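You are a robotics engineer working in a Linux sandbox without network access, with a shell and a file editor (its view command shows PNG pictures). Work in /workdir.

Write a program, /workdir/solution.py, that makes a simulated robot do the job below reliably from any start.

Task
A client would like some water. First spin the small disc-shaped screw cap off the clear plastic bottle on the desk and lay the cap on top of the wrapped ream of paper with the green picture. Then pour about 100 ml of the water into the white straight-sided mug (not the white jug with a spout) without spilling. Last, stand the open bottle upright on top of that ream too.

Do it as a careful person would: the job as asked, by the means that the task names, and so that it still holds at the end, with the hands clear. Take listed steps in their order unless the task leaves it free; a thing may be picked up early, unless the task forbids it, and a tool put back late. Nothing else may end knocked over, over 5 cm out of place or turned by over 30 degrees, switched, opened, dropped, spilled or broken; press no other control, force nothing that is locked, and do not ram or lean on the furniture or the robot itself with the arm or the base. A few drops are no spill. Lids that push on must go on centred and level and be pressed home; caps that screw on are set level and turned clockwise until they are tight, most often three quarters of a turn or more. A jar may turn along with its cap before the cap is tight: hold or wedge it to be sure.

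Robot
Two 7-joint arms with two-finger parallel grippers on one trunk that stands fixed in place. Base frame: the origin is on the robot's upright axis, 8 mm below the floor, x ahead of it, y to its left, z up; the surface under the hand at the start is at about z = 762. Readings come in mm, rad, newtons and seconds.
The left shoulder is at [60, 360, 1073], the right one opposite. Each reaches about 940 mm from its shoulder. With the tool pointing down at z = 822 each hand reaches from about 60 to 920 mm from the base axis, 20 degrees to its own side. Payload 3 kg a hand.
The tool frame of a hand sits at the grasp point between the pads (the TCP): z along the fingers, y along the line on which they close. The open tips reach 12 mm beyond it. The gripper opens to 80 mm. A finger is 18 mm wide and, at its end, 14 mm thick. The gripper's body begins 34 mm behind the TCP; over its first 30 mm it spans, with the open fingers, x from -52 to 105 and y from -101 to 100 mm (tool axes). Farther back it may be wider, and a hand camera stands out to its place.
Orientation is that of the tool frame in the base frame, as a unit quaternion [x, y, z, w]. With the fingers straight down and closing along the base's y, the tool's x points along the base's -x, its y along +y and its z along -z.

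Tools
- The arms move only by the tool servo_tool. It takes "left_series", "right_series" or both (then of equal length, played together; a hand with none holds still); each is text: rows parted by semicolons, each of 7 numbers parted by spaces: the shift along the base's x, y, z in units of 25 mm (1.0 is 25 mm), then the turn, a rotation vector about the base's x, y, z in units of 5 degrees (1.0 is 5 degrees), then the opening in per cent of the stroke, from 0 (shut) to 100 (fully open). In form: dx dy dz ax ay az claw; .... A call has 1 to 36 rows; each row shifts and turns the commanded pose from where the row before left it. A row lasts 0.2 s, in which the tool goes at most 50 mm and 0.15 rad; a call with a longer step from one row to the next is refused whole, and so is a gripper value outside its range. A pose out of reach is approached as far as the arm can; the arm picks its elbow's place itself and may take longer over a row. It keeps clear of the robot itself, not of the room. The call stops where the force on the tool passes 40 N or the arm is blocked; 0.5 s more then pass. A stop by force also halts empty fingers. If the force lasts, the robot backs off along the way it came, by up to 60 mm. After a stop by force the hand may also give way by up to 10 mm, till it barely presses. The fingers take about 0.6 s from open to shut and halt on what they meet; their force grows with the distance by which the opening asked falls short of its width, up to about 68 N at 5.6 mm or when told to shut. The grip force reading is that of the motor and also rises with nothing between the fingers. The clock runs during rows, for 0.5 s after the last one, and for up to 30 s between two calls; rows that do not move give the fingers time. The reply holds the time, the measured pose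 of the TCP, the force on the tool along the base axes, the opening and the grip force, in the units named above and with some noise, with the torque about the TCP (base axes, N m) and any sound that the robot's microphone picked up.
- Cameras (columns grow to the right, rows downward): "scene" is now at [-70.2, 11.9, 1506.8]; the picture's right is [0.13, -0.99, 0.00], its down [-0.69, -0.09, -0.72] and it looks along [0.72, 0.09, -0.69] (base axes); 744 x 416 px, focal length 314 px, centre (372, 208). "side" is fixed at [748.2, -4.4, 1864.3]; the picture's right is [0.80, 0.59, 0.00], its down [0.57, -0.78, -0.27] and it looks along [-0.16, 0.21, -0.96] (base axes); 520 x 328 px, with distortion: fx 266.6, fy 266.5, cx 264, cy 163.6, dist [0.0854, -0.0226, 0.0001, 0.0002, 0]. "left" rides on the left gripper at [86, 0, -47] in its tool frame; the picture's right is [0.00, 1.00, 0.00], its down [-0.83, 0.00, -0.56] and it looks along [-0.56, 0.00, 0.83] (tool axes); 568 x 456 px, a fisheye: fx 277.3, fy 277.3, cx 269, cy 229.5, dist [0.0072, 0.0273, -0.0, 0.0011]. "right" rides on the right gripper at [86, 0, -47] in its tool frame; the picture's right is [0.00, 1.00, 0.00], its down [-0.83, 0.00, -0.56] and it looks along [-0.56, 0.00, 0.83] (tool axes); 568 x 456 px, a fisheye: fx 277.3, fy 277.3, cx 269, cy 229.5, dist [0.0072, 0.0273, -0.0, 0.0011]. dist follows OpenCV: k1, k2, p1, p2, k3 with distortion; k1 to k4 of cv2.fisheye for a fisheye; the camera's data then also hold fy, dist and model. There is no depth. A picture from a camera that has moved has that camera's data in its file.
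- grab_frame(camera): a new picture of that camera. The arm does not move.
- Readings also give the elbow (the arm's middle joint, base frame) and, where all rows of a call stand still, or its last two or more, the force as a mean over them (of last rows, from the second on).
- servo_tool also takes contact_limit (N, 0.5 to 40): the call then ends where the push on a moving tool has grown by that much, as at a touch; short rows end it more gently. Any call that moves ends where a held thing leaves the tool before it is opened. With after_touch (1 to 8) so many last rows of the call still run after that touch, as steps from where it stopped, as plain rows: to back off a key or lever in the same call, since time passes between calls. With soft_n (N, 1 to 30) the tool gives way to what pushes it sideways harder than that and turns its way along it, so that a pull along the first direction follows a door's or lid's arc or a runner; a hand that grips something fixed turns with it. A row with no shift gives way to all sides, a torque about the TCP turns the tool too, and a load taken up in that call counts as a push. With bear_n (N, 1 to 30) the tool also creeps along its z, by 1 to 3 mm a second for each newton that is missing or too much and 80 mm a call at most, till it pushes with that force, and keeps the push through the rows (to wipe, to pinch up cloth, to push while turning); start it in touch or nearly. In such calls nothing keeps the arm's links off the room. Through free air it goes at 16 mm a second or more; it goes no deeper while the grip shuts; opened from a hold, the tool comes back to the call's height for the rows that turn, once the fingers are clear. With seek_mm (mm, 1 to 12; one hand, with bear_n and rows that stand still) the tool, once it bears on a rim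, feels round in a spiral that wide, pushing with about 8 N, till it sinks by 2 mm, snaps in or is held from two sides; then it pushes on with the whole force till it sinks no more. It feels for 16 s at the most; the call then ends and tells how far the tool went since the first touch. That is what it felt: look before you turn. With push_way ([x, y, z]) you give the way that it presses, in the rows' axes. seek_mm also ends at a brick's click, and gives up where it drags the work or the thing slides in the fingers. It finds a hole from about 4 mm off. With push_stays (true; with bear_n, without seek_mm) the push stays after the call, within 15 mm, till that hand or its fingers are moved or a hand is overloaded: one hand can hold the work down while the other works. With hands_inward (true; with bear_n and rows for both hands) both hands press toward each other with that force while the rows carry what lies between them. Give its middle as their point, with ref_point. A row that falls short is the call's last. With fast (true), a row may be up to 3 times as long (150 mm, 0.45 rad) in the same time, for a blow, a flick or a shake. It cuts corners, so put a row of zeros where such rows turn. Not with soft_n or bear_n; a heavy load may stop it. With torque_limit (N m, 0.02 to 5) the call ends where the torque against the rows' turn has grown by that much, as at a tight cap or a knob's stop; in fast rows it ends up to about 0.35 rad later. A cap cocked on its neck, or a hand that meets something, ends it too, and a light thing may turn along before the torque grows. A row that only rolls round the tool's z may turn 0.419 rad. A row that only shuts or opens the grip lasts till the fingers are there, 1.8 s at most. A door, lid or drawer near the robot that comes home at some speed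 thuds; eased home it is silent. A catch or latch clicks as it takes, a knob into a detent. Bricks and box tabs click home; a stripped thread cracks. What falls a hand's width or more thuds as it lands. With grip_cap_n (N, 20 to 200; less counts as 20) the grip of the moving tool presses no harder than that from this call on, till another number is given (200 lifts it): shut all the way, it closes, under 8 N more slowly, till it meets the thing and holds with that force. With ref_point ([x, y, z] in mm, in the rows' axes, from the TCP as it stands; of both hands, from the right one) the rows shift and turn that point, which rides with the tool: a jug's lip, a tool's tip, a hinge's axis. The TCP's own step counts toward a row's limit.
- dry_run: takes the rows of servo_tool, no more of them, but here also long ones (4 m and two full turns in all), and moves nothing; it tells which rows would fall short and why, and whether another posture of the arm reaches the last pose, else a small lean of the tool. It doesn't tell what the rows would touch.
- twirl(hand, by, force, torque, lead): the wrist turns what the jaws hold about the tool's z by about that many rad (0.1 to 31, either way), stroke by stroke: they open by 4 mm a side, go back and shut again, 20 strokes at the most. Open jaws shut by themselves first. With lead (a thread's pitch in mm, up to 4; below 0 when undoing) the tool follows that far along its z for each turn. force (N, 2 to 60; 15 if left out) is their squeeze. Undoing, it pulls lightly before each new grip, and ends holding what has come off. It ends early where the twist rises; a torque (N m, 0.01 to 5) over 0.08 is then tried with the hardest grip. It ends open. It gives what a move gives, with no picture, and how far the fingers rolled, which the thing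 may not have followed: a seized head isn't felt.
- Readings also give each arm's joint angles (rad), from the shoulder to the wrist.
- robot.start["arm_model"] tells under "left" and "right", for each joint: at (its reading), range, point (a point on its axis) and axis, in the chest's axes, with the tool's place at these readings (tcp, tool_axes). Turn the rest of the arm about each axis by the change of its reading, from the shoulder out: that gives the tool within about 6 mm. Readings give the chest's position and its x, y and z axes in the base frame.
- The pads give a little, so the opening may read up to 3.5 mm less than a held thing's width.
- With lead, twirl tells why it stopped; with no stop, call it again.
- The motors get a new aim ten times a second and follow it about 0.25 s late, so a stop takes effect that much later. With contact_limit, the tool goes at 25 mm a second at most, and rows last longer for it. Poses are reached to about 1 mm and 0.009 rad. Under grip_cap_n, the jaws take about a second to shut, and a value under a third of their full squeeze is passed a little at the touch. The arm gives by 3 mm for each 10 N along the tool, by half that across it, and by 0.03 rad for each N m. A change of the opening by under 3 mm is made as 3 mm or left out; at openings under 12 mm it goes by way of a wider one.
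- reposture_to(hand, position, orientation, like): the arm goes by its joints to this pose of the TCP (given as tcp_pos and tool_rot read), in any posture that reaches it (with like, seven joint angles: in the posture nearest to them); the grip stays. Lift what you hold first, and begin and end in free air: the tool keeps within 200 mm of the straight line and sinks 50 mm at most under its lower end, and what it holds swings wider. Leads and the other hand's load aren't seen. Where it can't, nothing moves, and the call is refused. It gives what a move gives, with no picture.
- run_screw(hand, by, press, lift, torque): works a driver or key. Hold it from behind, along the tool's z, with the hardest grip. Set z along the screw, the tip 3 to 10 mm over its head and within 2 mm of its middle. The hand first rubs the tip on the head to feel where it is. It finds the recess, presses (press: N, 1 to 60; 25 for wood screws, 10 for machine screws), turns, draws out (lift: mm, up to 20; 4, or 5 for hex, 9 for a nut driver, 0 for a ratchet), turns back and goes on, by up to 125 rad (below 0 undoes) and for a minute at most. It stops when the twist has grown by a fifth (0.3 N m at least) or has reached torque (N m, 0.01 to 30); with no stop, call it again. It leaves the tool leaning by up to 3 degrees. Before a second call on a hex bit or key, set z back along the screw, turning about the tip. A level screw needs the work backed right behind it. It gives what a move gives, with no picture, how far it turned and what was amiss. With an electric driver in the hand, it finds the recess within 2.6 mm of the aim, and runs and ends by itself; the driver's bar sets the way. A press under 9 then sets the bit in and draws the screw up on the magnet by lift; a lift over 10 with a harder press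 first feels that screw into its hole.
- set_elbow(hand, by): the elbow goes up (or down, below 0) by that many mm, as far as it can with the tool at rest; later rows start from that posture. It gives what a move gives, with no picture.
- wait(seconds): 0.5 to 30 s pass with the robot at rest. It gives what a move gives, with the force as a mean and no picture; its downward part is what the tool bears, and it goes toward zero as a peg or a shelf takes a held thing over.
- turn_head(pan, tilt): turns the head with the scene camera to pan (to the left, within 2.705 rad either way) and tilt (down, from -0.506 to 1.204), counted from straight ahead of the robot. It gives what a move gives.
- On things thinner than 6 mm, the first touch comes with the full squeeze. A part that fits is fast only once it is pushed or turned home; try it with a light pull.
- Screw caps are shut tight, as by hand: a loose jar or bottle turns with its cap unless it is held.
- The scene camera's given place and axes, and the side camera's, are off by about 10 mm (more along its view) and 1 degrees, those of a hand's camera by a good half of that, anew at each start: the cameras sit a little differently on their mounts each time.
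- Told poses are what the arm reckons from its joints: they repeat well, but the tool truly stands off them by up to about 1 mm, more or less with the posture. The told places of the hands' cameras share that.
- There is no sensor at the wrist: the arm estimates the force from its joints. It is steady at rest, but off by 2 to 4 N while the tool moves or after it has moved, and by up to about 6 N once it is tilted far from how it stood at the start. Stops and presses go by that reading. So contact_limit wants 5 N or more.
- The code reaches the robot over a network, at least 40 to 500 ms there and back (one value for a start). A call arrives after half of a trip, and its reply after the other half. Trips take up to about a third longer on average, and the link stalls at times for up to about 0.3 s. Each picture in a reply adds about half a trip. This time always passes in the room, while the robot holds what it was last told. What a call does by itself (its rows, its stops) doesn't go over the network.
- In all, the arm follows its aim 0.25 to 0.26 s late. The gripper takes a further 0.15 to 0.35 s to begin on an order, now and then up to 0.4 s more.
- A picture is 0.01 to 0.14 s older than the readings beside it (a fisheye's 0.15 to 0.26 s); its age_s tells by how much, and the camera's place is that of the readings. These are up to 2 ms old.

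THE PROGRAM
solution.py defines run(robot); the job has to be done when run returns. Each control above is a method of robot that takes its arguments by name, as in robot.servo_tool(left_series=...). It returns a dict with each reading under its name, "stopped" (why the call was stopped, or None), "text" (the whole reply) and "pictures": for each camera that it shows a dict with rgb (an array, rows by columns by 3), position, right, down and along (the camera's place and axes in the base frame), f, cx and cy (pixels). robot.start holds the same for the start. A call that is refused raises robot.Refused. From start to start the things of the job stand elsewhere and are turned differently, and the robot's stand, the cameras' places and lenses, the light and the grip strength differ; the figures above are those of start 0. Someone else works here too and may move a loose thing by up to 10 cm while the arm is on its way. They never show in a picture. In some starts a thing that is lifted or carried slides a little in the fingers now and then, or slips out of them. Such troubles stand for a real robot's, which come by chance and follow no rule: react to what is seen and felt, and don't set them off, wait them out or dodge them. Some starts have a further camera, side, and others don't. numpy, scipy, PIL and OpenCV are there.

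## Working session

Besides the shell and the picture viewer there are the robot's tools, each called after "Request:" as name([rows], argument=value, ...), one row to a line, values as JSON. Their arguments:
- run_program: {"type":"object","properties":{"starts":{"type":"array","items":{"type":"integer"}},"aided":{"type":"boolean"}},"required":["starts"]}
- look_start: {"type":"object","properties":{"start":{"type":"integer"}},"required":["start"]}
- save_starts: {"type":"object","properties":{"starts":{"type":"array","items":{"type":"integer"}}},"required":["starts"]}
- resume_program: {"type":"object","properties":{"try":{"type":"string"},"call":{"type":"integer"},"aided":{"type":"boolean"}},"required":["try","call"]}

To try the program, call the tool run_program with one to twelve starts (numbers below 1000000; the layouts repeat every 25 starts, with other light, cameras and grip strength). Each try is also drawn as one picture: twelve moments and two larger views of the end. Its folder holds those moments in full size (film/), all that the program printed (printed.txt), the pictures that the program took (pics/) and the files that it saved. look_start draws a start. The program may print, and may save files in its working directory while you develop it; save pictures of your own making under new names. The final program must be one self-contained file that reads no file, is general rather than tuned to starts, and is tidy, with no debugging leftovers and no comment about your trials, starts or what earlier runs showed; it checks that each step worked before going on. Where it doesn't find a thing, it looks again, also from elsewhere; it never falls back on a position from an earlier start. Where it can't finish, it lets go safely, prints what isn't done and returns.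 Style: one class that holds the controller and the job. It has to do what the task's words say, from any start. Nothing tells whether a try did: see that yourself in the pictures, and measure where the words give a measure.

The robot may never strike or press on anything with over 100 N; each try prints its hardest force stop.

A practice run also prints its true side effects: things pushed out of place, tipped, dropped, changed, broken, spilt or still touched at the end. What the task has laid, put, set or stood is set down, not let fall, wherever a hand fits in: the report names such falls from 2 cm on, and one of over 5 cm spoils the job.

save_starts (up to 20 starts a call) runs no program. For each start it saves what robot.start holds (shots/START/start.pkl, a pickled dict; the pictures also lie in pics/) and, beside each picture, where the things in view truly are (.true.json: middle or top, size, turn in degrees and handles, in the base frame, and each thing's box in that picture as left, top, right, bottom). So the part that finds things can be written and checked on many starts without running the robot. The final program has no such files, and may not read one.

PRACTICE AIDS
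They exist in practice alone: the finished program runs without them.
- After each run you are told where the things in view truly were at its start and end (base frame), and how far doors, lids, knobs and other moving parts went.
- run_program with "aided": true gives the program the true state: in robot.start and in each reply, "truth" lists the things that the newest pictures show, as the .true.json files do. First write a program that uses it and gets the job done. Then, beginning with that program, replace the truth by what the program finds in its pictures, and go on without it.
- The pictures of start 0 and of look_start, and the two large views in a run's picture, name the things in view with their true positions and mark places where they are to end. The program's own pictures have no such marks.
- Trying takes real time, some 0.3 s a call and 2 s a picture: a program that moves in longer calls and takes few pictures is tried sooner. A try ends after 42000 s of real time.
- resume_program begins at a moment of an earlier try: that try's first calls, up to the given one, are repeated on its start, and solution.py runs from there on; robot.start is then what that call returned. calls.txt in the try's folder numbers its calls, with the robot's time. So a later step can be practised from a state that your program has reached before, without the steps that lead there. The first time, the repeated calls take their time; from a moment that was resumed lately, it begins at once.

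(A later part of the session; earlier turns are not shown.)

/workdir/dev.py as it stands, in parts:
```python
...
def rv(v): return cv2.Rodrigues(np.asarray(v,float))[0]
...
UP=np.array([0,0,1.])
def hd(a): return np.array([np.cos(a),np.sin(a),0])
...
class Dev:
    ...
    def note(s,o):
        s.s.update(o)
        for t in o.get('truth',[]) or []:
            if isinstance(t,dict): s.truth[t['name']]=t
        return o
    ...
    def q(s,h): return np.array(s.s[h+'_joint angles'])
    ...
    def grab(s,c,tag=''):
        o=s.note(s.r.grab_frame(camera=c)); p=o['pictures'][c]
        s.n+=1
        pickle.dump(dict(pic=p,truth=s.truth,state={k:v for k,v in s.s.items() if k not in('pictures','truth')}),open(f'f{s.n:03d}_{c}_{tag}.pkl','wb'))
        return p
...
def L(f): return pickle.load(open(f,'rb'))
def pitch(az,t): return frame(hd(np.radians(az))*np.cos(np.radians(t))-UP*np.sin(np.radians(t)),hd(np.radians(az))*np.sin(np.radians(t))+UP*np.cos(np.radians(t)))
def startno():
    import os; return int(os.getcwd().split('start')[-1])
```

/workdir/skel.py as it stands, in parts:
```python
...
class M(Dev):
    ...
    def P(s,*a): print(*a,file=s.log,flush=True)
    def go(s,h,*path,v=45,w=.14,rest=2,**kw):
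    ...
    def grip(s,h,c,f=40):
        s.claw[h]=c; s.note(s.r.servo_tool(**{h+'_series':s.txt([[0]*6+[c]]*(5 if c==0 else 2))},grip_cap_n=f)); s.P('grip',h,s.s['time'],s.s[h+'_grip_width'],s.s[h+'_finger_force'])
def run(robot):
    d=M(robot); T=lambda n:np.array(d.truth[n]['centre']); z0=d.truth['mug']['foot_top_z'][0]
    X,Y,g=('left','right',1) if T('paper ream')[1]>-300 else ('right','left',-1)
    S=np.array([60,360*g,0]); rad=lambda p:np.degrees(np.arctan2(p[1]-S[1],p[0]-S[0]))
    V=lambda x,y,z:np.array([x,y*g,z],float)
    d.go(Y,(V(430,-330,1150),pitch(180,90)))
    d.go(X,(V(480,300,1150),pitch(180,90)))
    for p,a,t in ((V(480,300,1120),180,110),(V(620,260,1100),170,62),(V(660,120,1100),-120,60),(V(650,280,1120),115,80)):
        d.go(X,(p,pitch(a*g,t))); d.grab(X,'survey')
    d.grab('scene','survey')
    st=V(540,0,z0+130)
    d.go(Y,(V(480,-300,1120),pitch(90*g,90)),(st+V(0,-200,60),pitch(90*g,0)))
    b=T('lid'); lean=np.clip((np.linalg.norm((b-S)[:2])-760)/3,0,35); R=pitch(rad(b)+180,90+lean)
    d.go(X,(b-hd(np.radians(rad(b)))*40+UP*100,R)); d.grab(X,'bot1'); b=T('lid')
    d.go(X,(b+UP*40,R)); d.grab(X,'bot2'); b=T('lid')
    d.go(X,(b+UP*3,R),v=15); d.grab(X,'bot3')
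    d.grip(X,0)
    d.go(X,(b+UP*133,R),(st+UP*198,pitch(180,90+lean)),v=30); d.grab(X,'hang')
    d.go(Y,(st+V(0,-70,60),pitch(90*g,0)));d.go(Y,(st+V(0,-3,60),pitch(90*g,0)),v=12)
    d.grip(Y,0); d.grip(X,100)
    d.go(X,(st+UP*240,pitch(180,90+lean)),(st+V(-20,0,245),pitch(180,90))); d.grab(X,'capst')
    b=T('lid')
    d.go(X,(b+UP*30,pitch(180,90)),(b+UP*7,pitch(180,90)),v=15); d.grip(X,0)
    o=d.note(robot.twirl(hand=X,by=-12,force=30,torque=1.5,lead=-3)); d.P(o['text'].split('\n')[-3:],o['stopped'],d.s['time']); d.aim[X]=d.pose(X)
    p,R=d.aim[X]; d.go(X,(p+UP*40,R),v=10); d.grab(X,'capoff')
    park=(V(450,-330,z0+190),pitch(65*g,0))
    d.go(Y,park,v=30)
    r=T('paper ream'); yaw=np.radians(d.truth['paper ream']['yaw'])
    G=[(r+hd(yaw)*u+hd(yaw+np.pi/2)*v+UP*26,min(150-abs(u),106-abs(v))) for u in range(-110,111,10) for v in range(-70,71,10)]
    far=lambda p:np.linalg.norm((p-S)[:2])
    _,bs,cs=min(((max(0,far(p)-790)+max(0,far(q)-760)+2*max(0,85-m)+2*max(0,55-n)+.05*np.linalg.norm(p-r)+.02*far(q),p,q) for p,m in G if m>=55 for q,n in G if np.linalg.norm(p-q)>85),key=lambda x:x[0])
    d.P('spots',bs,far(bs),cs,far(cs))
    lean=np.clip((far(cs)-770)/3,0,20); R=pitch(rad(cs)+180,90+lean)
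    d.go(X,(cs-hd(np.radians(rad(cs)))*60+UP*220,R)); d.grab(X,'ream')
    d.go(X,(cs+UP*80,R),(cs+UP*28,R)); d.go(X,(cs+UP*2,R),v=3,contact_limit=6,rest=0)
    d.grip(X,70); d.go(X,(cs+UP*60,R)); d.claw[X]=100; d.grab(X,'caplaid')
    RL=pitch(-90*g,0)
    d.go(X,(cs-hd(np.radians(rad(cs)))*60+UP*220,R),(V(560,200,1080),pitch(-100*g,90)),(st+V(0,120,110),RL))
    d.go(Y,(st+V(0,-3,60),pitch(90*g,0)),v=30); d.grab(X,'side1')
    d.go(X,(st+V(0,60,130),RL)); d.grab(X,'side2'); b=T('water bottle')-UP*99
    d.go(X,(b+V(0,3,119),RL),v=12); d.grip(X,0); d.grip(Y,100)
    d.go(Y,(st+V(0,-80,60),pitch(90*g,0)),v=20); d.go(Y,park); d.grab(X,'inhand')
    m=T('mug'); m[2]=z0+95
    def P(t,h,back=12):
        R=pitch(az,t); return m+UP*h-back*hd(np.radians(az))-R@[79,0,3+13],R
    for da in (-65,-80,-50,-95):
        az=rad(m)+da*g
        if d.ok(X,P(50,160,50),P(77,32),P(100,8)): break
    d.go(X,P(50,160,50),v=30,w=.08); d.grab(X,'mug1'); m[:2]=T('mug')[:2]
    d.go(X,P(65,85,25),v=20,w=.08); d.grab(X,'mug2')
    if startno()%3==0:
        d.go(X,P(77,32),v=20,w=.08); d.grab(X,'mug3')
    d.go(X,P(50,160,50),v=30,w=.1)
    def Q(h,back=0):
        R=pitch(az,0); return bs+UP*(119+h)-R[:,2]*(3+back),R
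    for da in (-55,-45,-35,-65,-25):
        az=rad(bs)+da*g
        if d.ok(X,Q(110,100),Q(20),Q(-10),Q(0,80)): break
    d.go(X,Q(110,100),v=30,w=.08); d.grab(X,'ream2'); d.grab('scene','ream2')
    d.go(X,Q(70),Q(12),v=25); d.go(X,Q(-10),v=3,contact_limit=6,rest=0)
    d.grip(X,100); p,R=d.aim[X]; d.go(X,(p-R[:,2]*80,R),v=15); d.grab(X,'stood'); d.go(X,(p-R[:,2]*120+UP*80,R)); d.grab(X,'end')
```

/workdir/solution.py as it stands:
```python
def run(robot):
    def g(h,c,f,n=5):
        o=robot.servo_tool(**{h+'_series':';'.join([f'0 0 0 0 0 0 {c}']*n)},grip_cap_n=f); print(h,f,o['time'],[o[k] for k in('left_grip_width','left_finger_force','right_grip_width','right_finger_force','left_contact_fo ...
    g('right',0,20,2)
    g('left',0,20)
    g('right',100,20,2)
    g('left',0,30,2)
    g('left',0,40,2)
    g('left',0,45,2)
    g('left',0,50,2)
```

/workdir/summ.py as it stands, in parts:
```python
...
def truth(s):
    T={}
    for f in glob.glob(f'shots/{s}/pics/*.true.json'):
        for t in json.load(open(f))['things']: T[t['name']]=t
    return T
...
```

```bash
cd /workdir && python3 - <<'E'
s=open('skel.py').read()
s=s.replace("""    d.go(X,(V(480,300,1150),pitch(180,90)))
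""","""    d.go(X,(V(430,330,1150),pitch(180,90)))
    d.note(robot.turn_head(pan=-.1,tilt=.7)); d.grab('scene','first')
""").replace("V(620,260,1100),170,62","V(670,260,1100),170,62").replace("    d.grab('scene','survey')\n","")
s=s.replace("d.grip(Y,0); d.grip(X,100)","d.grip(Y,0,30); d.grip(X,100)")
s=s.replace("""d.grab(X,'capoff')
""","""d.grab(X,'capoff')
    p,R=d.aim[X]; a=q7-d.q(X)[6]; d.go(X,*[(p,R@rv([0,0,a*k/2])) for k in (1,2)]); d.grab(X,'capoff2')
""").replace("    o=d.note(robot.twirl","    q7=d.q(X)[6]\n    o=d.note(robot.twirl")
s=s.replace("d.grip(X,0); d.grip(Y,100)","d.grip(Y,0,20); d.grip(X,0,20); d.grip(Y,100); d.grip(X,0,40)")
s=s.replace("m=T('mug'); m[2]=z0+95","MG=lambda:T('mug')-19*hd(np.radians(d.truth['mug']['yaw']))\n    m=MG(); m[2]=z0+95").replace("m[:2]=T('mug')[:2]","m[:2]=MG()[:2]")
s=s.replace("def P(t,h,back=12):","def P(t,h,back=12,side=0):").replace("-R@[79,0,3+13],R","-R@[79,-g*side,3+13],R")
s=s.replace("d.go(X,P(50,160,50),v=30,w=.08); d.grab","d.go(X,P(50,160,80),v=30,w=.08); d.grab")
s=s.replace("d.go(X,P(65,85,25),v=20,w=.08)","d.go(X,P(66,60,10,35),v=20,w=.08)")
s=s.replace("""    if startno()%3==0:
        d.go(X,P(77,32),v=20,w=.08); d.grab(X,'mug3')
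""","")
s=s.replace("    d.go(X,Q(110,100),v=30,w=.08); d.grab(X,'ream2'); d.grab('scene','ream2')","    d.go(X,(bs-hd(np.radians(az))*170+UP*250,pitch(az,40)),v=30,w=.08); d.grab(X,'ream2'); d.grab('scene','ream2')\n    d.go(X,Q(80,40),v=30,w=.1)")
s=s.replace("    d.grip(X,100); p,R=d.aim[X]; d.go(X,(p-R[:,2]*80","    d.grab('scene','down'); d.grab(X,'down')\n    d.grip(X,100); p,R=d.aim[X]; d.go(X,(p-R[:,2]*80")
open('solution.py','w').write(s); open('skel.py','w').write(s)
E
python3 -c "
from dev import *
s=L('shots/0/start.pkl')
for h in('left','right'):
    m=s['arm_model'][h]; print(np.dot(m['axis'][6],np.array(m['tool_axes'])[2]))
print(pitch(-60,66))
"
```

```text
-1.0000001
1.00000017
[[ 0.457 -0.866  0.203]
 [-0.791 -0.5   -0.352]
 [ 0.407  0.    -0.914]]
```

```bash
cd /workdir && sed -i 's/a=q7-d.q(X)\[6\];/a=-g*(q7-d.q(X)[6]);/' solution.py && cp solution.py skel.py
```

```text
(no output)
```

Request:
run_program(starts=[108,83,131,24,28,31,36,44,46,32,39,58], aided=true)

```text
start 108: the program ran to its end; ended at 184 s after 78 calls; force stops 0; side effects: none; picture: runs/015_start108/film.png
truly, at the start (base frame, mm): water bottle middle [833.0, -108.0, 860.0], turned -168.0 degrees; paper ream middle [757.0, -458.0, 787.0], turned -130.0 degrees; mug middle [687.0, -221.0, 808.0], turned -128.0 degrees; lid middle [833.0, -108.0, 956.0], turned -168.0 degrees; computer monitor power key middle [931.0, 226.0, 911.0], slid to -0.0 (shut 0.0, open 2.0)
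truly, at the end (base frame, mm): water bottle middle [760.0, -454.0, 912.0], turned 122.0 degrees; paper ream middle [757.0, -458.0, 787.0], turned -130.0 degrees; mug middle [687.0, -221.0, 808.0], turned -128.0 degrees; lid middle [660.0, -495.0, 819.0], turned -20.0 degrees; milk jug middle [877.0, -597.0, 811.0], turned 52.0 degrees; paper slip middle [566.0, -673.0, 761.0], its own corners [[570.0, -629.0, 761.0], [523.0, -687.0, 761.0], [562.0, -718.0, 761.0], [609.0, -659.0, 761.0]], 100% lying open; ink pad middle [876.0, -756.0, 767.0], turned 46.0 degrees; paper napkin middle [355.0, -617.0, 763.0], its own corners [[334.0, -501.0, 755.0], [242.0, -589.0, 757.0], [381.0, -731.0, 761.0], [464.0, -652.0, 763.0]], 97% lying open; notary seal press lever middle [1074.0, -657.0, 1011.0], turned to -0.0 degrees (shut 0.0, open 52.0); notary seal press middle [1056.0, -643.0, 851.0], turned 52.0 degrees
truly, parts that move: computer monitor power key slides from 0 (shut) to 2 (open) mm: -0 at the start, -0 to -0 on the way, -0 at the end; fee adding machine one key slides from 0 (shut) to 2 (open) mm: -0 at the start, -0 to -0 on the way, -0 at the end; fee adding machine two key slides from 0 (shut) to 2 (open) mm: -0 at the start, -0 to -0 on the way, -0 at the end; fee adding machine three key slides from 0 (shut) to 2 (open) mm: -0 at the start, -0 to -0 on the way, -0 at the end; fee adding machine reset key slides from 0 (shut) to 2 (open) mm: -0 at the start, -0 to -0 on the way, -0 at the end; fee adding machine four key slides from 0 (shut) to 2 (open) mm: -0 at the start, -0 to -0 on the way, -0 at the end; fee adding machine five key slides from 0 (shut) to 2 (open) mm: -0 at the start, -0 to -0 on the way, -0 at the end; notary seal press ram slides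 from 0 (shut) to 37 (open) mm: -0 at the start, -0 to -0 on the way, -0 at the end

start 83: the program ran to its end; ended at 187 s after 78 calls; force stops 0; side effects: none; picture: runs/015_start83/film.png
truly, at the start (base frame, mm): water bottle middle [771.0, -187.0, 852.0], turned -168.0 degrees; paper ream middle [695.0, -537.0, 779.0], turned -130.0 degrees; mug middle [625.0, -300.0, 801.0], turned -128.0 degrees; lid middle [771.0, -187.0, 949.0], turned -168.0 degrees
truly, at the end (base frame, mm): water bottle middle [700.0, -533.0, 904.0], turned 122.0 degrees; paper ream middle [695.0, -537.0, 779.0], turned -130.0 degrees; mug middle [625.0, -300.0, 801.0], turned -128.0 degrees; lid middle [599.0, -574.0, 811.0], turned -24.0 degrees; milk jug middle [815.0, -676.0, 803.0], turned 52.0 degrees; paper slip middle [504.0, -752.0, 754.0], its own corners [[508.0, -707.0, 754.0], [461.0, -766.0, 754.0], [500.0, -797.0, 754.0], [547.0, -738.0, 754.0]], 100% lying open; ink pad middle [815.0, -834.0, 760.0], turned 46.0 degrees; paper napkin middle [293.0, -696.0, 755.0], its own corners [[272.0, -579.0, 748.0], [180.0, -667.0, 750.0], [319.0, -810.0, 754.0], [402.0, -730.0, 756.0]], 97% lying open; notary seal press lever middle [1012.0, -736.0, 1004.0], turned to -0.0 degrees (shut 0.0, open 52.0)
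truly, parts that move: computer monitor power key slides from 0 (shut) to 2 (open) mm: -0 at the start, -0 to -0 on the way, -0 at the end; fee adding machine one key slides from 0 (shut) to 2 (open) mm: -0 at the start, -0 to -0 on the way, -0 at the end; fee adding machine two key slides from 0 (shut) to 2 (open) mm: -0 at the start, -0 to -0 on the way, -0 at the end; fee adding machine three key slides from 0 (shut) to 2 (open) mm: -0 at the start, -0 to -0 on the way, -0 at the end; fee adding machine reset key slides from 0 (shut) to 2 (open) mm: -0 at the start, -0 to -0 on the way, -0 at the end; fee adding machine four key slides from 0 (shut) to 2 (open) mm: -0 at the start, -0 to -0 on the way, -0 at the end; fee adding machine five key slides from 0 (shut) to 2 (open) mm: -0 at the start, -0 to -0 on the way, -0 at the end; notary seal press ram slides from 0 (shut) to 37 (open) mm: -0 at the start, -0 to -0 on the way, -0 at the end

start 131: the program ran to its end; ended at 181 s after 77 calls; force stops 0; side effects: none; picture: runs/015_start131/film.png
truly, at the start (base frame, mm): water bottle middle [827.0, 317.0, 857.0], turned 145.0 degrees; paper ream middle [784.0, -20.0, 784.0], turned 36.0 degrees; mug middle [593.0, 256.0, 805.0], turned 96.0 degrees; computer monitor power key middle [506.0, 623.0, 908.0], slid to -0.0 (shut 0.0, open 2.0); lid middle [827.0, 317.0, 953.0], turned 145.0 degrees; paper napkin middle [672.0, -385.0, 760.0], its own corners [[576.0, -316.0, 752.0], [570.0, -443.0, 755.0], [770.0, -449.0, 758.0], [775.0, -334.0, 760.0]], 97% lying open; paper slip middle [863.0, -280.0, 758.0], its own corners [[835.0, -245.0, 758.0], [842.0, -320.0, 758.0], [892.0, -315.0, 758.0], [884.0, -240.0, 758.0]],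 100% lying open; computer monitor middle [760.0, 748.0, 1039.0], turned 30.0 degrees; home buying leaflet middle [614.0, 675.0, 758.0], its own corners [[560.0, 791.0, 758.0], [523.0, 584.0, 758.0], [669.0, 559.0, 758.0], [705.0, 766.0, 758.0]], 100% lying open
truly, at the end (base frame, mm): water bottle middle [764.0, -10.0, 909.0], turned 157.0 degrees; paper ream middle [784.0, -20.0, 784.0], turned 36.0 degrees; mug middle [593.0, 256.0, 805.0], turned 96.0 degrees; lid middle [681.0, -31.0, 816.0], turned -9.0 degrees; paper napkin middle [672.0, -385.0, 760.0], its own corners [[576.0, -316.0, 752.0], [570.0, -443.0, 755.0], [770.0, -449.0, 758.0], [775.0, -334.0, 760.0]], 97% lying open; milk jug middle [1035.0, -10.0, 808.0], turned 95.0 degrees; fee adding machine one key middle [1058.0, 316.0, 781.0], slid to -0.0 (shut 0.0, open 2.0); fee adding machine two key middle [1059.0, 337.0, 781.0], slid to -0.0 (shut 0.0, open 2.0); fee adding machine four key middle [1078.0, 315.0, 781.0], slid to -0.0 (shut 0.0, open 2.0)
truly, parts that move: computer monitor power key slides from 0 (shut) to 2 (open) mm: -0 at the start, -0 to -0 on the way, -0 at the end; fee adding machine one key slides from 0 (shut) to 2 (open) mm: -0 at the start, -0 to -0 on the way, -0 at the end; fee adding machine two key slides from 0 (shut) to 2 (open) mm: -0 at the start, -0 to -0 on the way, -0 at the end; fee adding machine three key slides from 0 (shut) to 2 (open) mm: -0 at the start, -0 to -0 on the way, -0 at the end; fee adding machine reset key slides from 0 (shut) to 2 (open) mm: -0 at the start, -0 to -0 on the way, -0 at the end; fee adding machine four key slides from 0 (shut) to 2 (open) mm: -0 at the start, -0 to -0 on the way, -0 at the end; fee adding machine five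 key slides from 0 (shut) to 2 (open) mm: -0 at the start, -0 to -0 on the way, -0 at the end; fee adding machine six key slides from 0 (shut) to 2 (open) mm: -0 at the start, -0 to -0 on the way, -0 at the end

start 24: the program ran to its end; ended at 186 s after 77 calls; force stops 0; side effects: none; picture: runs/015_start24/film.png
truly, at the start (base frame, mm): water bottle middle [835.0, 249.0, 860.0], turned 95.0 degrees; paper ream middle [696.0, -119.0, 787.0], turned -150.0 degrees; mug middle [551.0, 143.0, 808.0], turned -85.0 degrees; computer monitor power key middle [466.0, 600.0, 911.0], slid to -0.0 (shut 0.0, open 2.0); lid middle [835.0, 249.0, 956.0], turned 95.0 degrees; computer monitor middle [727.0, 712.0, 1042.0], turned 27.0 degrees
truly, at the end (base frame, mm): water bottle middle [691.0, -110.0, 912.0], turned 103.0 degrees; paper ream middle [696.0, -119.0, 787.0], turned -150.0 degrees; mug middle [551.0, 143.0, 808.0], turned -85.0 degrees; paper napkin middle [582.0, -415.0, 763.0], its own corners [[490.0, -341.0, 755.0], [478.0, -468.0, 757.0], [677.0, -485.0, 761.0], [687.0, -370.0, 763.0]], 97% lying open; lid middle [593.0, -120.0, 819.0], turned 36.0 degrees; milk jug middle [964.0, -59.0, 811.0], turned 93.0 degrees; paper slip middle [778.0, -320.0, 761.0], its own corners [[752.0, -284.0, 761.0], [755.0, -359.0, 761.0], [805.0, -356.0, 761.0], [802.0, -281.0, 761.0]], 100% lying open; pen middle [778.0, -568.0, 766.0], turned -93.0 degrees
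truly, parts that move: computer monitor power key slides from 0 (shut) to 2 (open) mm: -0 at the start, -0 to -0 on the way, -0 at the end; fee adding machine one key slides from 0 (shut) to 2 (open) mm: -0 at the start, -0 to -0 on the way, -0 at the end; fee adding machine two key slides from 0 (shut) to 2 (open) mm: -0 at the start, -0 to -0 on the way, -0 at the end; fee adding machine three key slides from 0 (shut) to 2 (open) mm: -0 at the start, -0 to -0 on the way, -0 at the end; fee adding machine four key slides from 0 (shut) to 2 (open) mm: -0 at the start, -0 to -0 on the way, -0 at the end; fee adding machine five key slides from 0 (shut) to 2 (open) mm: -0 at the start, -0 to -0 on the way, -0 at the end; fee adding machine reset key slides from 0 (shut) to 2 (open) mm: -0 at the start, -0 to -0 on the way, -0 at the end; fee adding machine six key slides from 0 (shut) to 2 (open) mm: -0 at the start, -0 to -0 on the way, -0 at the end

start 28: the program ran to its end; ended at 185 s after 77 calls; force stops 1, the hardest at 40 N; side effects: none; picture: runs/015_start28/film.png
truly, at the start (base frame, mm): water bottle middle [771.0, 196.0, 851.0], turned -58.0 degrees; paper ream middle [733.0, -105.0, 778.0], turned 179.0 degrees; mug middle [646.0, 229.0, 800.0], turned -68.0 degrees; lid middle [771.0, 196.0, 948.0], turned -58.0 degrees; computer monitor power key middle [459.0, 611.0, 902.0], slid to -0.0 (shut 0.0, open 2.0)
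truly, at the end (base frame, mm): water bottle middle [714.0, -86.0, 903.0], turned -44.0 degrees; paper ream middle [733.0, -105.0, 778.0], turned 179.0 degrees; mug middle [646.0, 229.0, 800.0], turned -68.0 degrees; paper napkin middle [550.0, -407.0, 754.0], its own corners [[460.0, -331.0, 747.0], [445.0, -457.0, 749.0], [643.0, -478.0, 753.0], [657.0, -364.0, 755.0]], 97% lying open; lid middle [642.0, -132.0, 810.0], turned -90.0 degrees; milk jug middle [941.0, -60.0, 802.0], turned 91.0 degrees; paper slip middle [749.0, -316.0, 752.0], its own corners [[723.0, -279.0, 752.0], [725.0, -354.0, 752.0], [775.0, -353.0, 752.0], [773.0, -278.0, 752.0]], 100% lying open; pen middle [743.0, -564.0, 757.0], turned -95.0 degrees; notary seal press lever middle [1131.0, 19.0, 1003.0], turned to -0.0 degrees (shut 0.0, open 52.0); notary seal press middle [1108.0, 19.0, 842.0], turned 91.0 degrees
truly, parts that move: computer monitor power key slides from 0 (shut) to 2 (open) mm: -0 at the start, -0 to -0 on the way, -0 at the end; fee adding machine one key slides from 0 (shut) to 2 (open) mm: -0 at the start, -0 to -0 on the way, -0 at the end; fee adding machine two key slides from 0 (shut) to 2 (open) mm: -0 at the start, -0 to -0 on the way, -0 at the end; fee adding machine three key slides from 0 (shut) to 2 (open) mm: -0 at the start, -0 to -0 on the way, -0 at the end; fee adding machine four key slides from 0 (shut) to 2 (open) mm: -0 at the start, -0 to -0 on the way, -0 at the end; fee adding machine five key slides from 0 (shut) to 2 (open) mm: -0 at the start, -0 to -0 on the way, -0 at the end; fee adding machine six key slides from 0 (shut) to 2 (open) mm: -0 at the start, -0 to -0 on the way, -0 at the end; fee adding machine seven key slides from 0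 (shut) to 2 (open) mm: -0 at the start, -0 to -0 on the way, -0 at the end

start 31: the program ran to its end; ended at 185 s after 77 calls; force stops 0; side effects: none; picture: runs/015_start31/film.png
truly, at the start (base frame, mm): water bottle middle [827.0, 317.0, 853.0], turned 145.0 degrees; paper ream middle [784.0, -20.0, 780.0], turned 36.0 degrees; mug middle [593.0, 256.0, 802.0], turned 96.0 degrees; computer monitor power key middle [506.0, 623.0, 904.0], slid to -0.0 (shut 0.0, open 2.0); lid middle [827.0, 317.0, 950.0], turned 145.0 degrees; computer monitor middle [760.0, 748.0, 1035.0], turned 30.0 degrees; home buying leaflet middle [614.0, 675.0, 755.0], its own corners [[560.0, 791.0, 755.0], [523.0, 584.0, 755.0], [669.0, 559.0, 755.0], [705.0, 766.0, 754.0]], 100% lying open
truly, at the end (base frame, mm): water bottle middle [764.0, -8.0, 905.0], turned 156.0 degrees; paper ream middle [784.0, -20.0, 780.0], turned 36.0 degrees; mug middle [593.0, 256.0, 802.0], turned 96.0 degrees; lid middle [682.0, -32.0, 812.0], turned 116.0 degrees; paper napkin middle [672.0, -385.0, 756.0], its own corners [[576.0, -316.0, 749.0], [570.0, -443.0, 751.0], [770.0, -449.0, 755.0], [775.0, -334.0, 757.0]], 97% lying open; milk jug middle [1035.0, -10.0, 804.0], turned 95.0 degrees; fee adding machine one key middle [1058.0, 316.0, 777.0], slid to -0.0 (shut 0.0, open 2.0); fee adding machine two key middle [1059.0, 337.0, 777.0], slid to -0.0 (shut 0.0, open 2.0); fee adding machine four key middle [1078.0, 315.0, 777.0], slid to -0.0 (shut 0.0, open 2.0)
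truly, parts that move: computer monitor power key slides from 0 (shut) to 2 (open) mm: -0 at the start, -0 to -0 on the way, -0 at the end; fee adding machine one key slides from 0 (shut) to 2 (open) mm: -0 at the start, -0 to -0 on the way, -0 at the end; fee adding machine two key slides from 0 (shut) to 2 (open) mm: -0 at the start, -0 to -0 on the way, -0 at the end; fee adding machine three key slides from 0 (shut) to 2 (open) mm: -0 at the start, -0 to -0 on the way, -0 at the end; fee adding machine reset key slides from 0 (shut) to 2 (open) mm: -0 at the start, -0 to -0 on the way, -0 at the end; fee adding machine four key slides from 0 (shut) to 2 (open) mm: -0 at the start, -0 to -0 on the way, -0 at the end; fee adding machine five key slides from 0 (shut) to 2 (open) mm: -0 at the start, -0 to -0 on the way, -0 at the end; fee adding machine six key slides from 0 (shut) to 2 (open) mm: -0 at the start, -0 to -0 on the way, -0 at the end

start 36: the program ran to its end; ended at 182 s after 77 calls; force stops 0; side effects: none; picture: runs/015_start36/film.png
truly, at the start (base frame, mm): water bottle middle [515.0, 277.0, 866.0], turned -92.0 degrees; paper ream middle [774.0, -67.0, 793.0], turned -93.0 degrees; mug middle [748.0, 174.0, 814.0], turned 25.0 degrees; lid middle [515.0, 277.0, 962.0], turned -92.0 degrees; computer monitor power key middle [494.0, 581.0, 917.0], slid to -0.0 (shut 0.0, open 2.0)
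truly, at the end (base frame, mm): water bottle middle [754.0, -57.0, 918.0], turned -71.0 degrees; paper ream middle [774.0, -67.0, 793.0], turned -93.0 degrees; mug middle [748.0, 174.0, 814.0], turned 25.0 degrees; lid middle [728.0, 25.0, 825.0], turned -108.0 degrees; paper napkin middle [553.0, -439.0, 769.0], its own corners [[465.0, -360.0, 761.0], [446.0, -485.0, 764.0], [643.0, -513.0, 767.0], [660.0, -399.0, 769.0]], 97% lying open; milk jug middle [954.0, -104.0, 817.0], turned 89.0 degrees; paper slip middle [754.0, -355.0, 767.0], its own corners [[730.0, -317.0, 767.0], [729.0, -392.0, 767.0], [779.0, -392.0, 767.0], [780.0, -317.0, 767.0]], 100% lying open; fee adding machine one key middle [1011.0, 217.0, 790.0], slid to -0.0 (shut 0.0, open 2.0); fee adding machine two key middle [1014.0, 238.0, 790.0], slid to -0.0 (shut 0.0, open 2.0); fee adding machine four key middle [1030.0, 214.0, 790.0], slid to -0.0 (shut 0.0, open 2.0); fee adding machine three key middle [1017.0, 259.0, 790.0], slid to -0.0 (shut 0.0, open 2.0); fee adding machine five key middle [1033.0, 235.0, 790.0], slid to -0.0 (shut 0.0, open 2.0); fee adding machine seven key middle [1049.0, 212.0, 790.0], slid to -0.0 (shut 0.0, open 2.0); fee adding machine middle [1021.0, 255.0, 777.0], turned 81.0 degrees; notary seal press lever middle [1147.0, -31.0, 1018.0], turned to -0.0 degrees (shut 0.0, open 52.0); fee adding machine six key middle [1037.0, 256.0, 790.0], slid to -0.0 (shut 0.0, open 2.0)
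truly, parts that move: computer monitor power key slides from 0 (shut) to 2 (open) mm: -0 at the start, -0 to -0 on the way, -0 at the end; fee adding machine one key slides from 0 (shut) to 2 (open) mm: -0 at the start, -0 to -0 on the way, -0 at the end; fee adding machine four key slides from 0 (shut) to 2 (open) mm: -0 at the start, -0 to -0 on the way, -0 at the end; fee adding machine two key slides from 0 (shut) to 2 (open) mm: -0 at the start, -0 to -0 on the way, -0 at the end; fee adding machine five key slides from 0 (shut) to 2 (open) mm: -0 at the start, -0 to -0 on the way, -0 at the end; fee adding machine seven key slides from 0 (shut) to 2 (open) mm: -0 at the start, -0 to -0 on the way, -0 at the end; fee adding machine three key slides from 0 (shut) to 2 (open) mm: -0 at the start, -0 to -0 on the way, -0 at the end; fee adding machine eight key slides from 0 (shut) to 2 (open) mm: -0 at the start, -0 to -0 on the way, -0 at the end

start 44: the program ran to its end; ended at 182 s after 77 calls; force stops 0; side effects: none; picture: runs/015_start44/film.png
truly, at the start (base frame, mm): water bottle middle [774.0, 309.0, 852.0], turned 152.0 degrees; paper ream middle [873.0, 47.0, 779.0], turned -86.0 degrees; mug middle [630.0, 215.0, 800.0], turned -169.0 degrees; computer monitor power key middle [524.0, 661.0, 903.0], slid to -0.0 (shut 0.0, open 2.0); lid middle [774.0, 309.0, 948.0], turned 152.0 degrees
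truly, at the end (base frame, mm): water bottle middle [852.0, 54.0, 904.0], turned 179.0 degrees; paper ream middle [873.0, 47.0, 779.0], turned -86.0 degrees; mug middle [630.0, 215.0, 800.0], turned -169.0 degrees; lid middle [819.0, 138.0, 811.0], turned 90.0 degrees; paper napkin middle [693.0, -347.0, 755.0], its own corners [[597.0, -277.0, 747.0], [592.0, -405.0, 749.0], [792.0, -411.0, 753.0], [796.0, -296.0, 755.0]], 97% lying open; milk jug middle [1056.0, 30.0, 803.0], turned 96.0 degrees; fee adding machine middle [1083.0, 394.0, 763.0], turned 88.0 degrees; notary seal press lever middle [1240.0, 123.0, 1004.0], turned to -0.0 degrees (shut 0.0, open 52.0); fee adding machine reset key middle [1085.0, 432.0, 776.0], slid to -0.0 (shut 0.0, open 2.0); notary seal press middle [1217.0, 121.0, 843.0], turned 96.0 degrees
truly, parts that move: computer monitor power key slides from 0 (shut) to 2 (open) mm: -0 at the start, -0 to -0 on the way, -0 at the end; fee adding machine one key slides from 0 (shut) to 2 (open) mm: -0 at the start, -0 to -0 on the way, -0 at the end; fee adding machine two key slides from 0 (shut) to 2 (open) mm: -0 at the start, -0 to -0 on the way, -0 at the end; fee adding machine three key slides from 0 (shut) to 2 (open) mm: -0 at the start, -0 to -0 on the way, -0 at the end; fee adding machine four key slides from 0 (shut) to 2 (open) mm: -0 at the start, -0 to -0 on the way, -0 at the end; fee adding machine five key slides from 0 (shut) to 2 (open) mm: -0 at the start, -0 to -0 on the way, -0 at the end; fee adding machine reset key slides from 0 (shut) to 2 (open) mm: -0 at the start, -0 to -0 on the way, -0 at the end; fee adding machine six key slides from 0 (shut) to 2 (open) mm: -0 at the start, -0 to -0 on the way, -0 at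 the end

start 46: the program ran to its end; ended at 174 s after 77 calls; force stops 0; side effects: none; picture: runs/015_start46/film.png
truly, at the start (base frame, mm): water bottle middle [658.0, 237.0, 856.0], turned -131.0 degrees; paper ream middle [808.0, -88.0, 783.0], turned -93.0 degrees; mug middle [609.0, 58.0, 804.0], turned -91.0 degrees; lid middle [658.0, 237.0, 952.0], turned -131.0 degrees; computer monitor power key middle [535.0, 563.0, 907.0], slid to -0.0 (shut 0.0, open 2.0)
truly, at the end (base frame, mm): water bottle middle [790.0, -49.0, 908.0], turned -114.0 degrees; paper ream middle [808.0, -88.0, 783.0], turned -93.0 degrees; mug middle [609.0, 58.0, 804.0], turned -91.0 degrees; lid middle [743.0, 25.0, 815.0], turned -156.0 degrees; paper napkin middle [581.0, -457.0, 759.0], its own corners [[494.0, -377.0, 751.0], [474.0, -503.0, 754.0], [671.0, -533.0, 757.0], [690.0, -419.0, 759.0]], 97% lying open; milk jug middle [987.0, -127.0, 807.0], turned 89.0 degrees; fee adding machine one key middle [1048.0, 193.0, 780.0], slid to -0.0 (shut 0.0, open 2.0); fee adding machine two key middle [1051.0, 214.0, 780.0], slid to -0.0 (shut 0.0, open 2.0); paper slip middle [784.0, -376.0, 757.0], its own corners [[760.0, -337.0, 757.0], [758.0, -412.0, 757.0], [808.0, -414.0, 757.0], [810.0, -339.0, 757.0]], 100% lying open; fee adding machine four key middle [1067.0, 190.0, 780.0], slid to -0.0 (shut 0.0, open 2.0); fee adding machine three key middle [1055.0, 235.0, 780.0], slid to -0.0 (shut 0.0, open 2.0); fee adding machine five key middle [1070.0, 211.0, 780.0], slid to -0.0 (shut 0.0, open 2.0); fee adding machine seven key middle [1086.0, 187.0, 780.0], slid to -0.0 (shut 0.0, open 2.0); fee adding machine middle [1058.0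, 231.0, 767.0], turned 81.0 degrees; fee adding machine six key middle [1074.0, 231.0, 780.0], slid to -0.0 (shut 0.0, open 2.0); fee adding machine eight key middle [1089.0, 208.0, 780.0], slid to -0.0 (shut 0.0, open 2.0)
truly, parts that move: computer monitor power key slides from 0 (shut) to 2 (open) mm: -0 at the start, -0 to -0 on the way, -0 at the end; fee adding machine one key slides from 0 (shut) to 2 (open) mm: -0 at the start, -0 to -0 on the way, -0 at the end; fee adding machine two key slides from 0 (shut) to 2 (open) mm: -0 at the start, -0 to -0 on the way, -0 at the end; fee adding machine three key slides from 0 (shut) to 2 (open) mm: -0 at the start, -0 to -0 on the way, -0 at the end; fee adding machine reset key slides from 0 (shut) to 2 (open) mm: -0 at the start, -0 to -0 on the way, -0 at the end; fee adding machine four key slides from 0 (shut) to 2 (open) mm: -0 at the start, -0 to -0 on the way, -0 at the end; fee adding machine five key slides from 0 (shut) to 2 (open) mm: -0 at the start, -0 to -0 on the way, -0 at the end; fee adding machine seven key slides from 0 (shut) to 2 (open) mm: -0 at the start, -0 to -0 on the way, -0 at the end

start 32: the program ran to its end; ended at 181 s after 77 calls; force stops 0; side effects: none; picture: runs/015_start32/film.png
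truly, at the start (base frame, mm): water bottle middle [729.0, 321.0, 864.0], turned -17.0 degrees; paper ream middle [784.0, 26.0, 791.0], turned -37.0 degrees; mug middle [570.0, 380.0, 813.0], turned 79.0 degrees; computer monitor power key middle [529.0, 670.0, 915.0], slid to -0.0 (shut 0.0, open 2.0); lid middle [729.0, 321.0, 961.0], turned -17.0 degrees
truly, at the end (base frame, mm): water bottle middle [776.0, 31.0, 916.0], turned -5.0 degrees; paper ream middle [784.0, 26.0, 791.0], turned -37.0 degrees; mug middle [570.0, 380.0, 813.0], turned 79.0 degrees; lid middle [682.0, 40.0, 823.0], turned -53.0 degrees; paper napkin middle [721.0, -334.0, 767.0], its own corners [[624.0, -267.0, 760.0], [621.0, -394.0, 762.0], [821.0, -396.0, 766.0], [823.0, -281.0, 768.0]], 97% lying open; milk jug middle [1075.0, 51.0, 815.0], turned 97.0 degrees
truly, parts that move: computer monitor power key slides from 0 (shut) to 2 (open) mm: -0 at the start, -0 to -0 on the way, -0 at the end; fee adding machine two key slides from 0 (shut) to 2 (open) mm: -0 at the start, -0 to -0 on the way, -0 at the end; fee adding machine three key slides from 0 (shut) to 2 (open) mm: -0 at the start, -0 to -0 on the way, -0 at the end; fee adding machine four key slides from 0 (shut) to 2 (open) mm: -0 at the start, -0 to -0 on the way, -0 at the end; fee adding machine five key slides from 0 (shut) to 2 (open) mm: -0 at the start, -0 to -0 on the way, -0 at the end; fee adding machine reset key slides from 0 (shut) to 2 (open) mm: -0 at the start, -0 to -0 on the way, -0 at the end; fee adding machine one key slides from 0 (shut) to 2 (open) mm: -0 at the start, -0 to -0 on the way, -0 at the end; fee adding machine six key slides from 0 (shut) to 2 (open) mm: -0 at the start,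 -0 to -0 on the way, -0 at the end

start 39: the program ran to its end; ended at 182 s after 77 calls; force stops 0; side effects: none; picture: runs/015_start39/film.png
truly, at the start (base frame, mm): water bottle middle [664.0, 358.0, 851.0], turned -123.0 degrees; paper ream middle [858.0, 58.0, 778.0], turned -85.0 degrees; mug middle [641.0, 175.0, 799.0], turned -83.0 degrees; lid middle [664.0, 358.0, 947.0], turned -123.0 degrees; computer monitor power key middle [498.0, 665.0, 902.0], slid to -0.0 (shut 0.0, open 2.0)
truly, at the end (base frame, mm): water bottle middle [838.0, 57.0, 903.0], turned -110.0 degrees; paper ream middle [858.0, 58.0, 778.0], turned -85.0 degrees; mug middle [641.0, 175.0, 799.0], turned -83.0 degrees; lid middle [800.0, 144.0, 810.0], turned -170.0 degrees; paper napkin middle [686.0, -339.0, 754.0], its own corners [[588.0, -272.0, 746.0], [586.0, -399.0, 749.0], [785.0, -402.0, 752.0], [787.0, -287.0, 754.0]], 97% lying open; milk jug middle [1041.0, 44.0, 802.0], turned 97.0 degrees; fee adding machine seven key middle [1096.0, 369.0, 775.0], slid to -0.0 (shut 0.0, open 2.0); fee adding machine middle [1062.0, 409.0, 762.0], turned 89.0 degrees; notary seal press lever middle [1223.0, 140.0, 1003.0], turned to -0.0 degrees (shut 0.0, open 52.0); fee adding machine six key middle [1077.0, 411.0, 775.0], slid to -0.0 (shut 0.0, open 2.0); fee adding machine clear key middle [1115.0, 368.0, 775.0], slid to -0.0 (shut 0.0, open 2.0); fee adding machine reset key middle [1063.0, 447.0, 775.0], slid to -0.0 (shut 0.0, open 2.0); fee adding machine zero key middle [1115.0, 389.0, 775.0], slid to -0.0 (shut 0.0, open 2.0); notary seal press middle [1200.0, 138.0, 842.0], turned 97.0 degrees
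truly, parts that move: computer monitor power key slides from 0 (shut) to 2 (open) mm: -0 at the start, -0 to -0 on the way, -0 at the end; fee adding machine one key slides from 0 (shut) to 2 (open) mm: -0 at the start, -0 to -0 on the way, -0 at the end; fee adding machine two key slides from 0 (shut) to 2 (open) mm: -0 at the start, -0 to -0 on the way, -0 at the end; fee adding machine three key slides from 0 (shut) to 2 (open) mm: -0 at the start, -0 to -0 on the way, -0 at the end; fee adding machine reset key slides from 0 (shut) to 2 (open) mm: -0 at the start, -0 to -0 on the way, -0 at the end; fee adding machine four key slides from 0 (shut) to 2 (open) mm: -0 at the start, -0 to -0 on the way, -0 at the end; fee adding machine five key slides from 0 (shut) to 2 (open) mm: -0 at the start, -0 to -0 on the way, -0 at the end; fee adding machine seven key slides from 0 (shut) to 2 (open) mm: -0 at the start, -0 to -0 on the way, -0 at the end

start 58: the program ran to its end; ended at 183 s after 77 calls; force stops 1, the hardest at 40 N; side effects: none; picture: runs/015_start58/film.png
truly, at the start (base frame, mm): water bottle middle [534.0, 346.0, 857.0], turned -123.0 degrees; paper ream middle [728.0, 45.0, 784.0], turned -85.0 degrees; mug middle [511.0, 162.0, 806.0], turned -83.0 degrees; lid middle [534.0, 346.0, 954.0], turned -123.0 degrees; computer monitor power key middle [367.0, 652.0, 908.0], slid to -0.0 (shut 0.0, open 2.0); computer monitor middle [619.0, 783.0, 1039.0], turned 31.0 degrees
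truly, at the end (base frame, mm): water bottle middle [728.0, 44.0, 909.0], turned -103.0 degrees; paper ream middle [728.0, 45.0, 784.0], turned -85.0 degrees; mug middle [511.0, 162.0, 806.0], turned -83.0 degrees; lid middle [672.0, 130.0, 816.0], turned -150.0 degrees; paper napkin middle [556.0, -352.0, 760.0], its own corners [[458.0, -285.0, 753.0], [456.0, -412.0, 755.0], [655.0, -414.0, 758.0], [657.0, -299.0, 761.0]], 97% lying open; milk jug middle [911.0, 31.0, 808.0], turned 97.0 degrees; paper slip middle [745.0, -243.0, 758.0], its own corners [[716.0, -209.0, 758.0], [724.0, -283.0, 758.0], [774.0, -277.0, 758.0], [765.0, -203.0, 758.0]], 100% lying open; fee adding machine one key middle [927.0, 357.0, 781.0], slid to -0.0 (shut 0.0, open 2.0); fee adding machine two key middle [927.0, 378.0, 781.0], slid to -0.0 (shut 0.0, open 2.0); fee adding machine four key middle [946.0, 357.0, 781.0], slid to -0.0 (shut 0.0, open 2.0); notary seal press lever middle [1093.0, 128.0, 1009.0], turned to -0.0 degrees (shut 0.0, open 52.0); fee adding machine five key middle [946.0, 378.0, 781.0], slid to -0.0 (shut 0.0, open 2.0); pen middle [763.0, -490.0, 763.0], turned -89.0 degrees; fee adding machine seven key middle [965.0, 356.0, 781.0], slid to -0.0 (shut 0.0, open 2.0); fee adding machine three key middle [928.0, 399.0, 781.0], slid to -0.0 (shut 0.0, open 2.0); fee adding machine middle [932.0, 396.0, 768.0], turned 89.0 degrees
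truly, parts that move: computer monitor power key slides from 0 (shut) to 2 (open) mm: -0 at the start, -0 to -0 on the way, -0 at the end; fee adding machine one key slides from 0 (shut) to 2 (open) mm: -0 at the start, -0 to -0 on the way, -0 at the end; fee adding machine two key slides from 0 (shut) to 2 (open) mm: -0 at the start, -0 to -0 on the way, -0 at the end; fee adding machine four key slides from 0 (shut) to 2 (open) mm: -0 at the start, -0 to -0 on the way, -0 at the end; fee adding machine three key slides from 0 (shut) to 2 (open) mm: -0 at the start, -0 to -0 on the way, -0 at the end; fee adding machine five key slides from 0 (shut) to 2 (open) mm: -0 at the start, -0 to -0 on the way, -0 at the end; fee adding machine six key slides from 0 (shut) to 2 (open) mm: -0 at the start, -0 to -0 on the way, -0 at the end; fee adding machine seven key slides from 0 (shut) to 2 (open) mm: -0 at the start, -0 to -0 on the way, -0 at the end
```

```bash
cd /workdir; for s in 28 58; do echo == $s; grep -n -B2 -A2 "stopped in" runs/015_start$s/log.txt | sed 's/q=\[[^]]*\]//' | cut -c1-200 | head -12; done; for d in runs/015_*; do echo $d $(grep -E "^grip" $d/log.txt | awk '{printf "%s/%s ",$4,$5}') $(grep -o "rolled: [-0-9.]*" $d/log.txt); done
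```

```text
== 28
25-l t=111.6 rt=273 p=[ 597.  -94. 1024.] e=0.7 0.002  Fz=0.6 w=30.2 b=[453.0, -327.0, 980.0],1 
26-l t=114.4 rt=283 p=[ 642. -133.  833.] e=0.7 0.003  Fz=0.4 w=30.2 b=[453.0, -327.0, 980.0],1 
27:l t=116.7 rt=290 p=[ 642. -133.  820.] e=13.6 0.003  Fz=1.0 w=30.2 b=[453.0, -327.0, 979.0],1 stopped in row 8 (left hand): the force on the tool passed its limit a
28-grip left 118.1 56.2 0.1
29-l t=119.6 rt=297 p=[ 643. -133.  864.] e=0.4 0.003  Fz=0.3 w=56.2 b=[453.0, -327.0, 979.0],1 
--
46-l t=172.8 rt=423 p=[ 712.  -41. 1004.] e=1.5 0.003  Fz=-3.7 w=56.0 b=[712.0, -44.0, 983.0],1 
47-l t=175.2 rt=428 p=[713. -82. 936.] e=1.1 0.003  Fz=-3.5 w=56.0 b=[713.0, -84.0, 915.0],1 
48:l t=177.5 rt=433 p=[714. -82. 925.] e=11.6 0.006  Fz=-0.2 w=56.0 b=[714.0, -84.0, 904.0],1 stopped in row 8 (left hand): the force on the tool changed by as much
49-grip left 180.2 80.0 0.0
50-l t=182.8 rt=444 p=[713.  -2. 925.] e=0.1 0.003  Fz=1.8 w=80.0 b=[714.0, -86.0, 903.0],0 
== 58
25-l t=113.7 rt=268 p=[ 613.  152. 1030.] e=1.0 0.006  Fz=-0.4 w=30.4 b=[452.0, -327.0, 986.0],0 
26-l t=116.6 rt=277 p=[670. 131. 837.] e=1.0 0.006  Fz=0.4 w=30.4 b=[452.0, -327.0, 986.0],0 
27:l t=118.8 rt=284 p=[670. 130. 825.] e=12.7 0.006  Fz=2.3 w=30.4 b=[452.0, -327.0, 986.0],0 stopped in row 8 (left hand): the force on the tool passed its limit a
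28-grip left 120.3 56.4 0.1
29-l t=121.7 rt=291 p=[670. 131. 870.] e=0.8 0.004  Fz=-0.7 w=56.4 b=[452.0, -327.0, 986.0],0 
--
46-l t=172.1 rt=413 p=[ 720.   87. 1010.] e=1.0 0.002  Fz=-3.6 w=56.8 b=[721.0, 84.0, 987.0],0 
47-l t=174.6 rt=418 p=[727.  47. 942.] e=1.3 0.002  Fz=-3.8 w=56.8 b=[728.0, 44.0, 920.0],0 
48:l t=176.7 rt=423 p=[727.  47. 932.] e=12.6 0.002  Fz=-1.2 w=56.8 b=[728.0, 44.0, 909.0],0 stopped in row 7 (left hand): the force on the tool changed by as much
49-grip left 178.6 79.8 0.1
50-l t=181.3 rt=432 p=[713. 126. 932.] e=0.3 0.000  Fz=-1.7 w=79.8 b=[728.0, 44.0, 909.0],0 
runs/015_start108 30.8/38.0 57.1/28.7 80.0/0.0 30.6/37.6 55.6/0.0 57.3/22.5 57.3/17.9 80.0/0.1 56.2/34.9 80.0/0.0 rolled: -7.156
runs/015_start131 30.6/39.9 57.6/24.3 80.1/0.1 30.6/39.7 56.4/0.0 57.6/25.0 57.9/13.4 79.8/0.0 56.4/35.8 79.5/0.1 rolled: -7.33
runs/015_start24 30.5/40.2 56.2/25.2 79.5/0.1 30.5/38.9 56.2/0.2 56.2/22.8 56.5/14.4 80.0/0.0 55.0/37.2 80.0/0.2 rolled: -7.33
runs/015_start28 30.8/34.9 56.2/27.4 80.0/0.1 30.8/34.5 56.2/0.1 56.8/21.8 56.8/17.0 79.6/0.2 56.0/33.2 80.0/0.0 rolled: -7.33
runs/015_start31 30.6/40.5 57.6/24.8 79.6/0.2 30.8/35.1 55.6/0.0 57.8/24.6 58.0/15.7 79.6/0.1 56.6/35.4 79.6/0.0 rolled: -7.33
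runs/015_start32 30.9/35.0 55.6/26.7 79.6/0.1 30.8/33.7 56.2/0.0 56.2/21.3 56.1/16.7 80.0/0.0 55.2/34.1 80.0/0.1 rolled: -7.33
runs/015_start36 30.7/37.4 57.0/25.6 80.0/0.2 30.7/37.6 55.5/0.1 56.4/22.9 56.4/15.6 80.0/0.0 55.5/35.7 80.0/0.0 rolled: -7.33
runs/015_start39 30.6/39.5 58.0/26.1 79.9/0.1 30.2/40.0 56.2/0.1 58.3/22.8 58.3/16.0 79.9/0.1 56.9/36.6 79.9/0.0 rolled: -7.33
runs/015_start44 30.4/40.1 57.0/25.9 80.0/0.1 30.4/39.8 56.4/0.1 56.1/22.8 56.1/18.1 80.0/0.1 54.9/37.1 79.7/0.0 rolled: -7.33
runs/015_start46 30.8/34.7 57.6/26.9 80.0/0.1 30.8/33.6 56.4/0.1 58.0/21.1 58.0/16.7 80.0/0.1 57.0/32.7 80.0/0.0 rolled: -7.33
runs/015_start58 30.6/35.8 57.5/27.8 79.8/0.0 30.6/35.4 56.4/0.1 58.0/21.9 58.0/16.7 79.8/0.1 57.0/35.1 79.8/0.1 rolled: -7.33
runs/015_start83 30.5/36.2 57.8/25.7 80.0/0.1 30.6/36.0 56.4/0.1 58.3/21.3 58.4/16.7 80.0/0.1 57.2/33.8 80.0/0.0 rolled: -7.156
```

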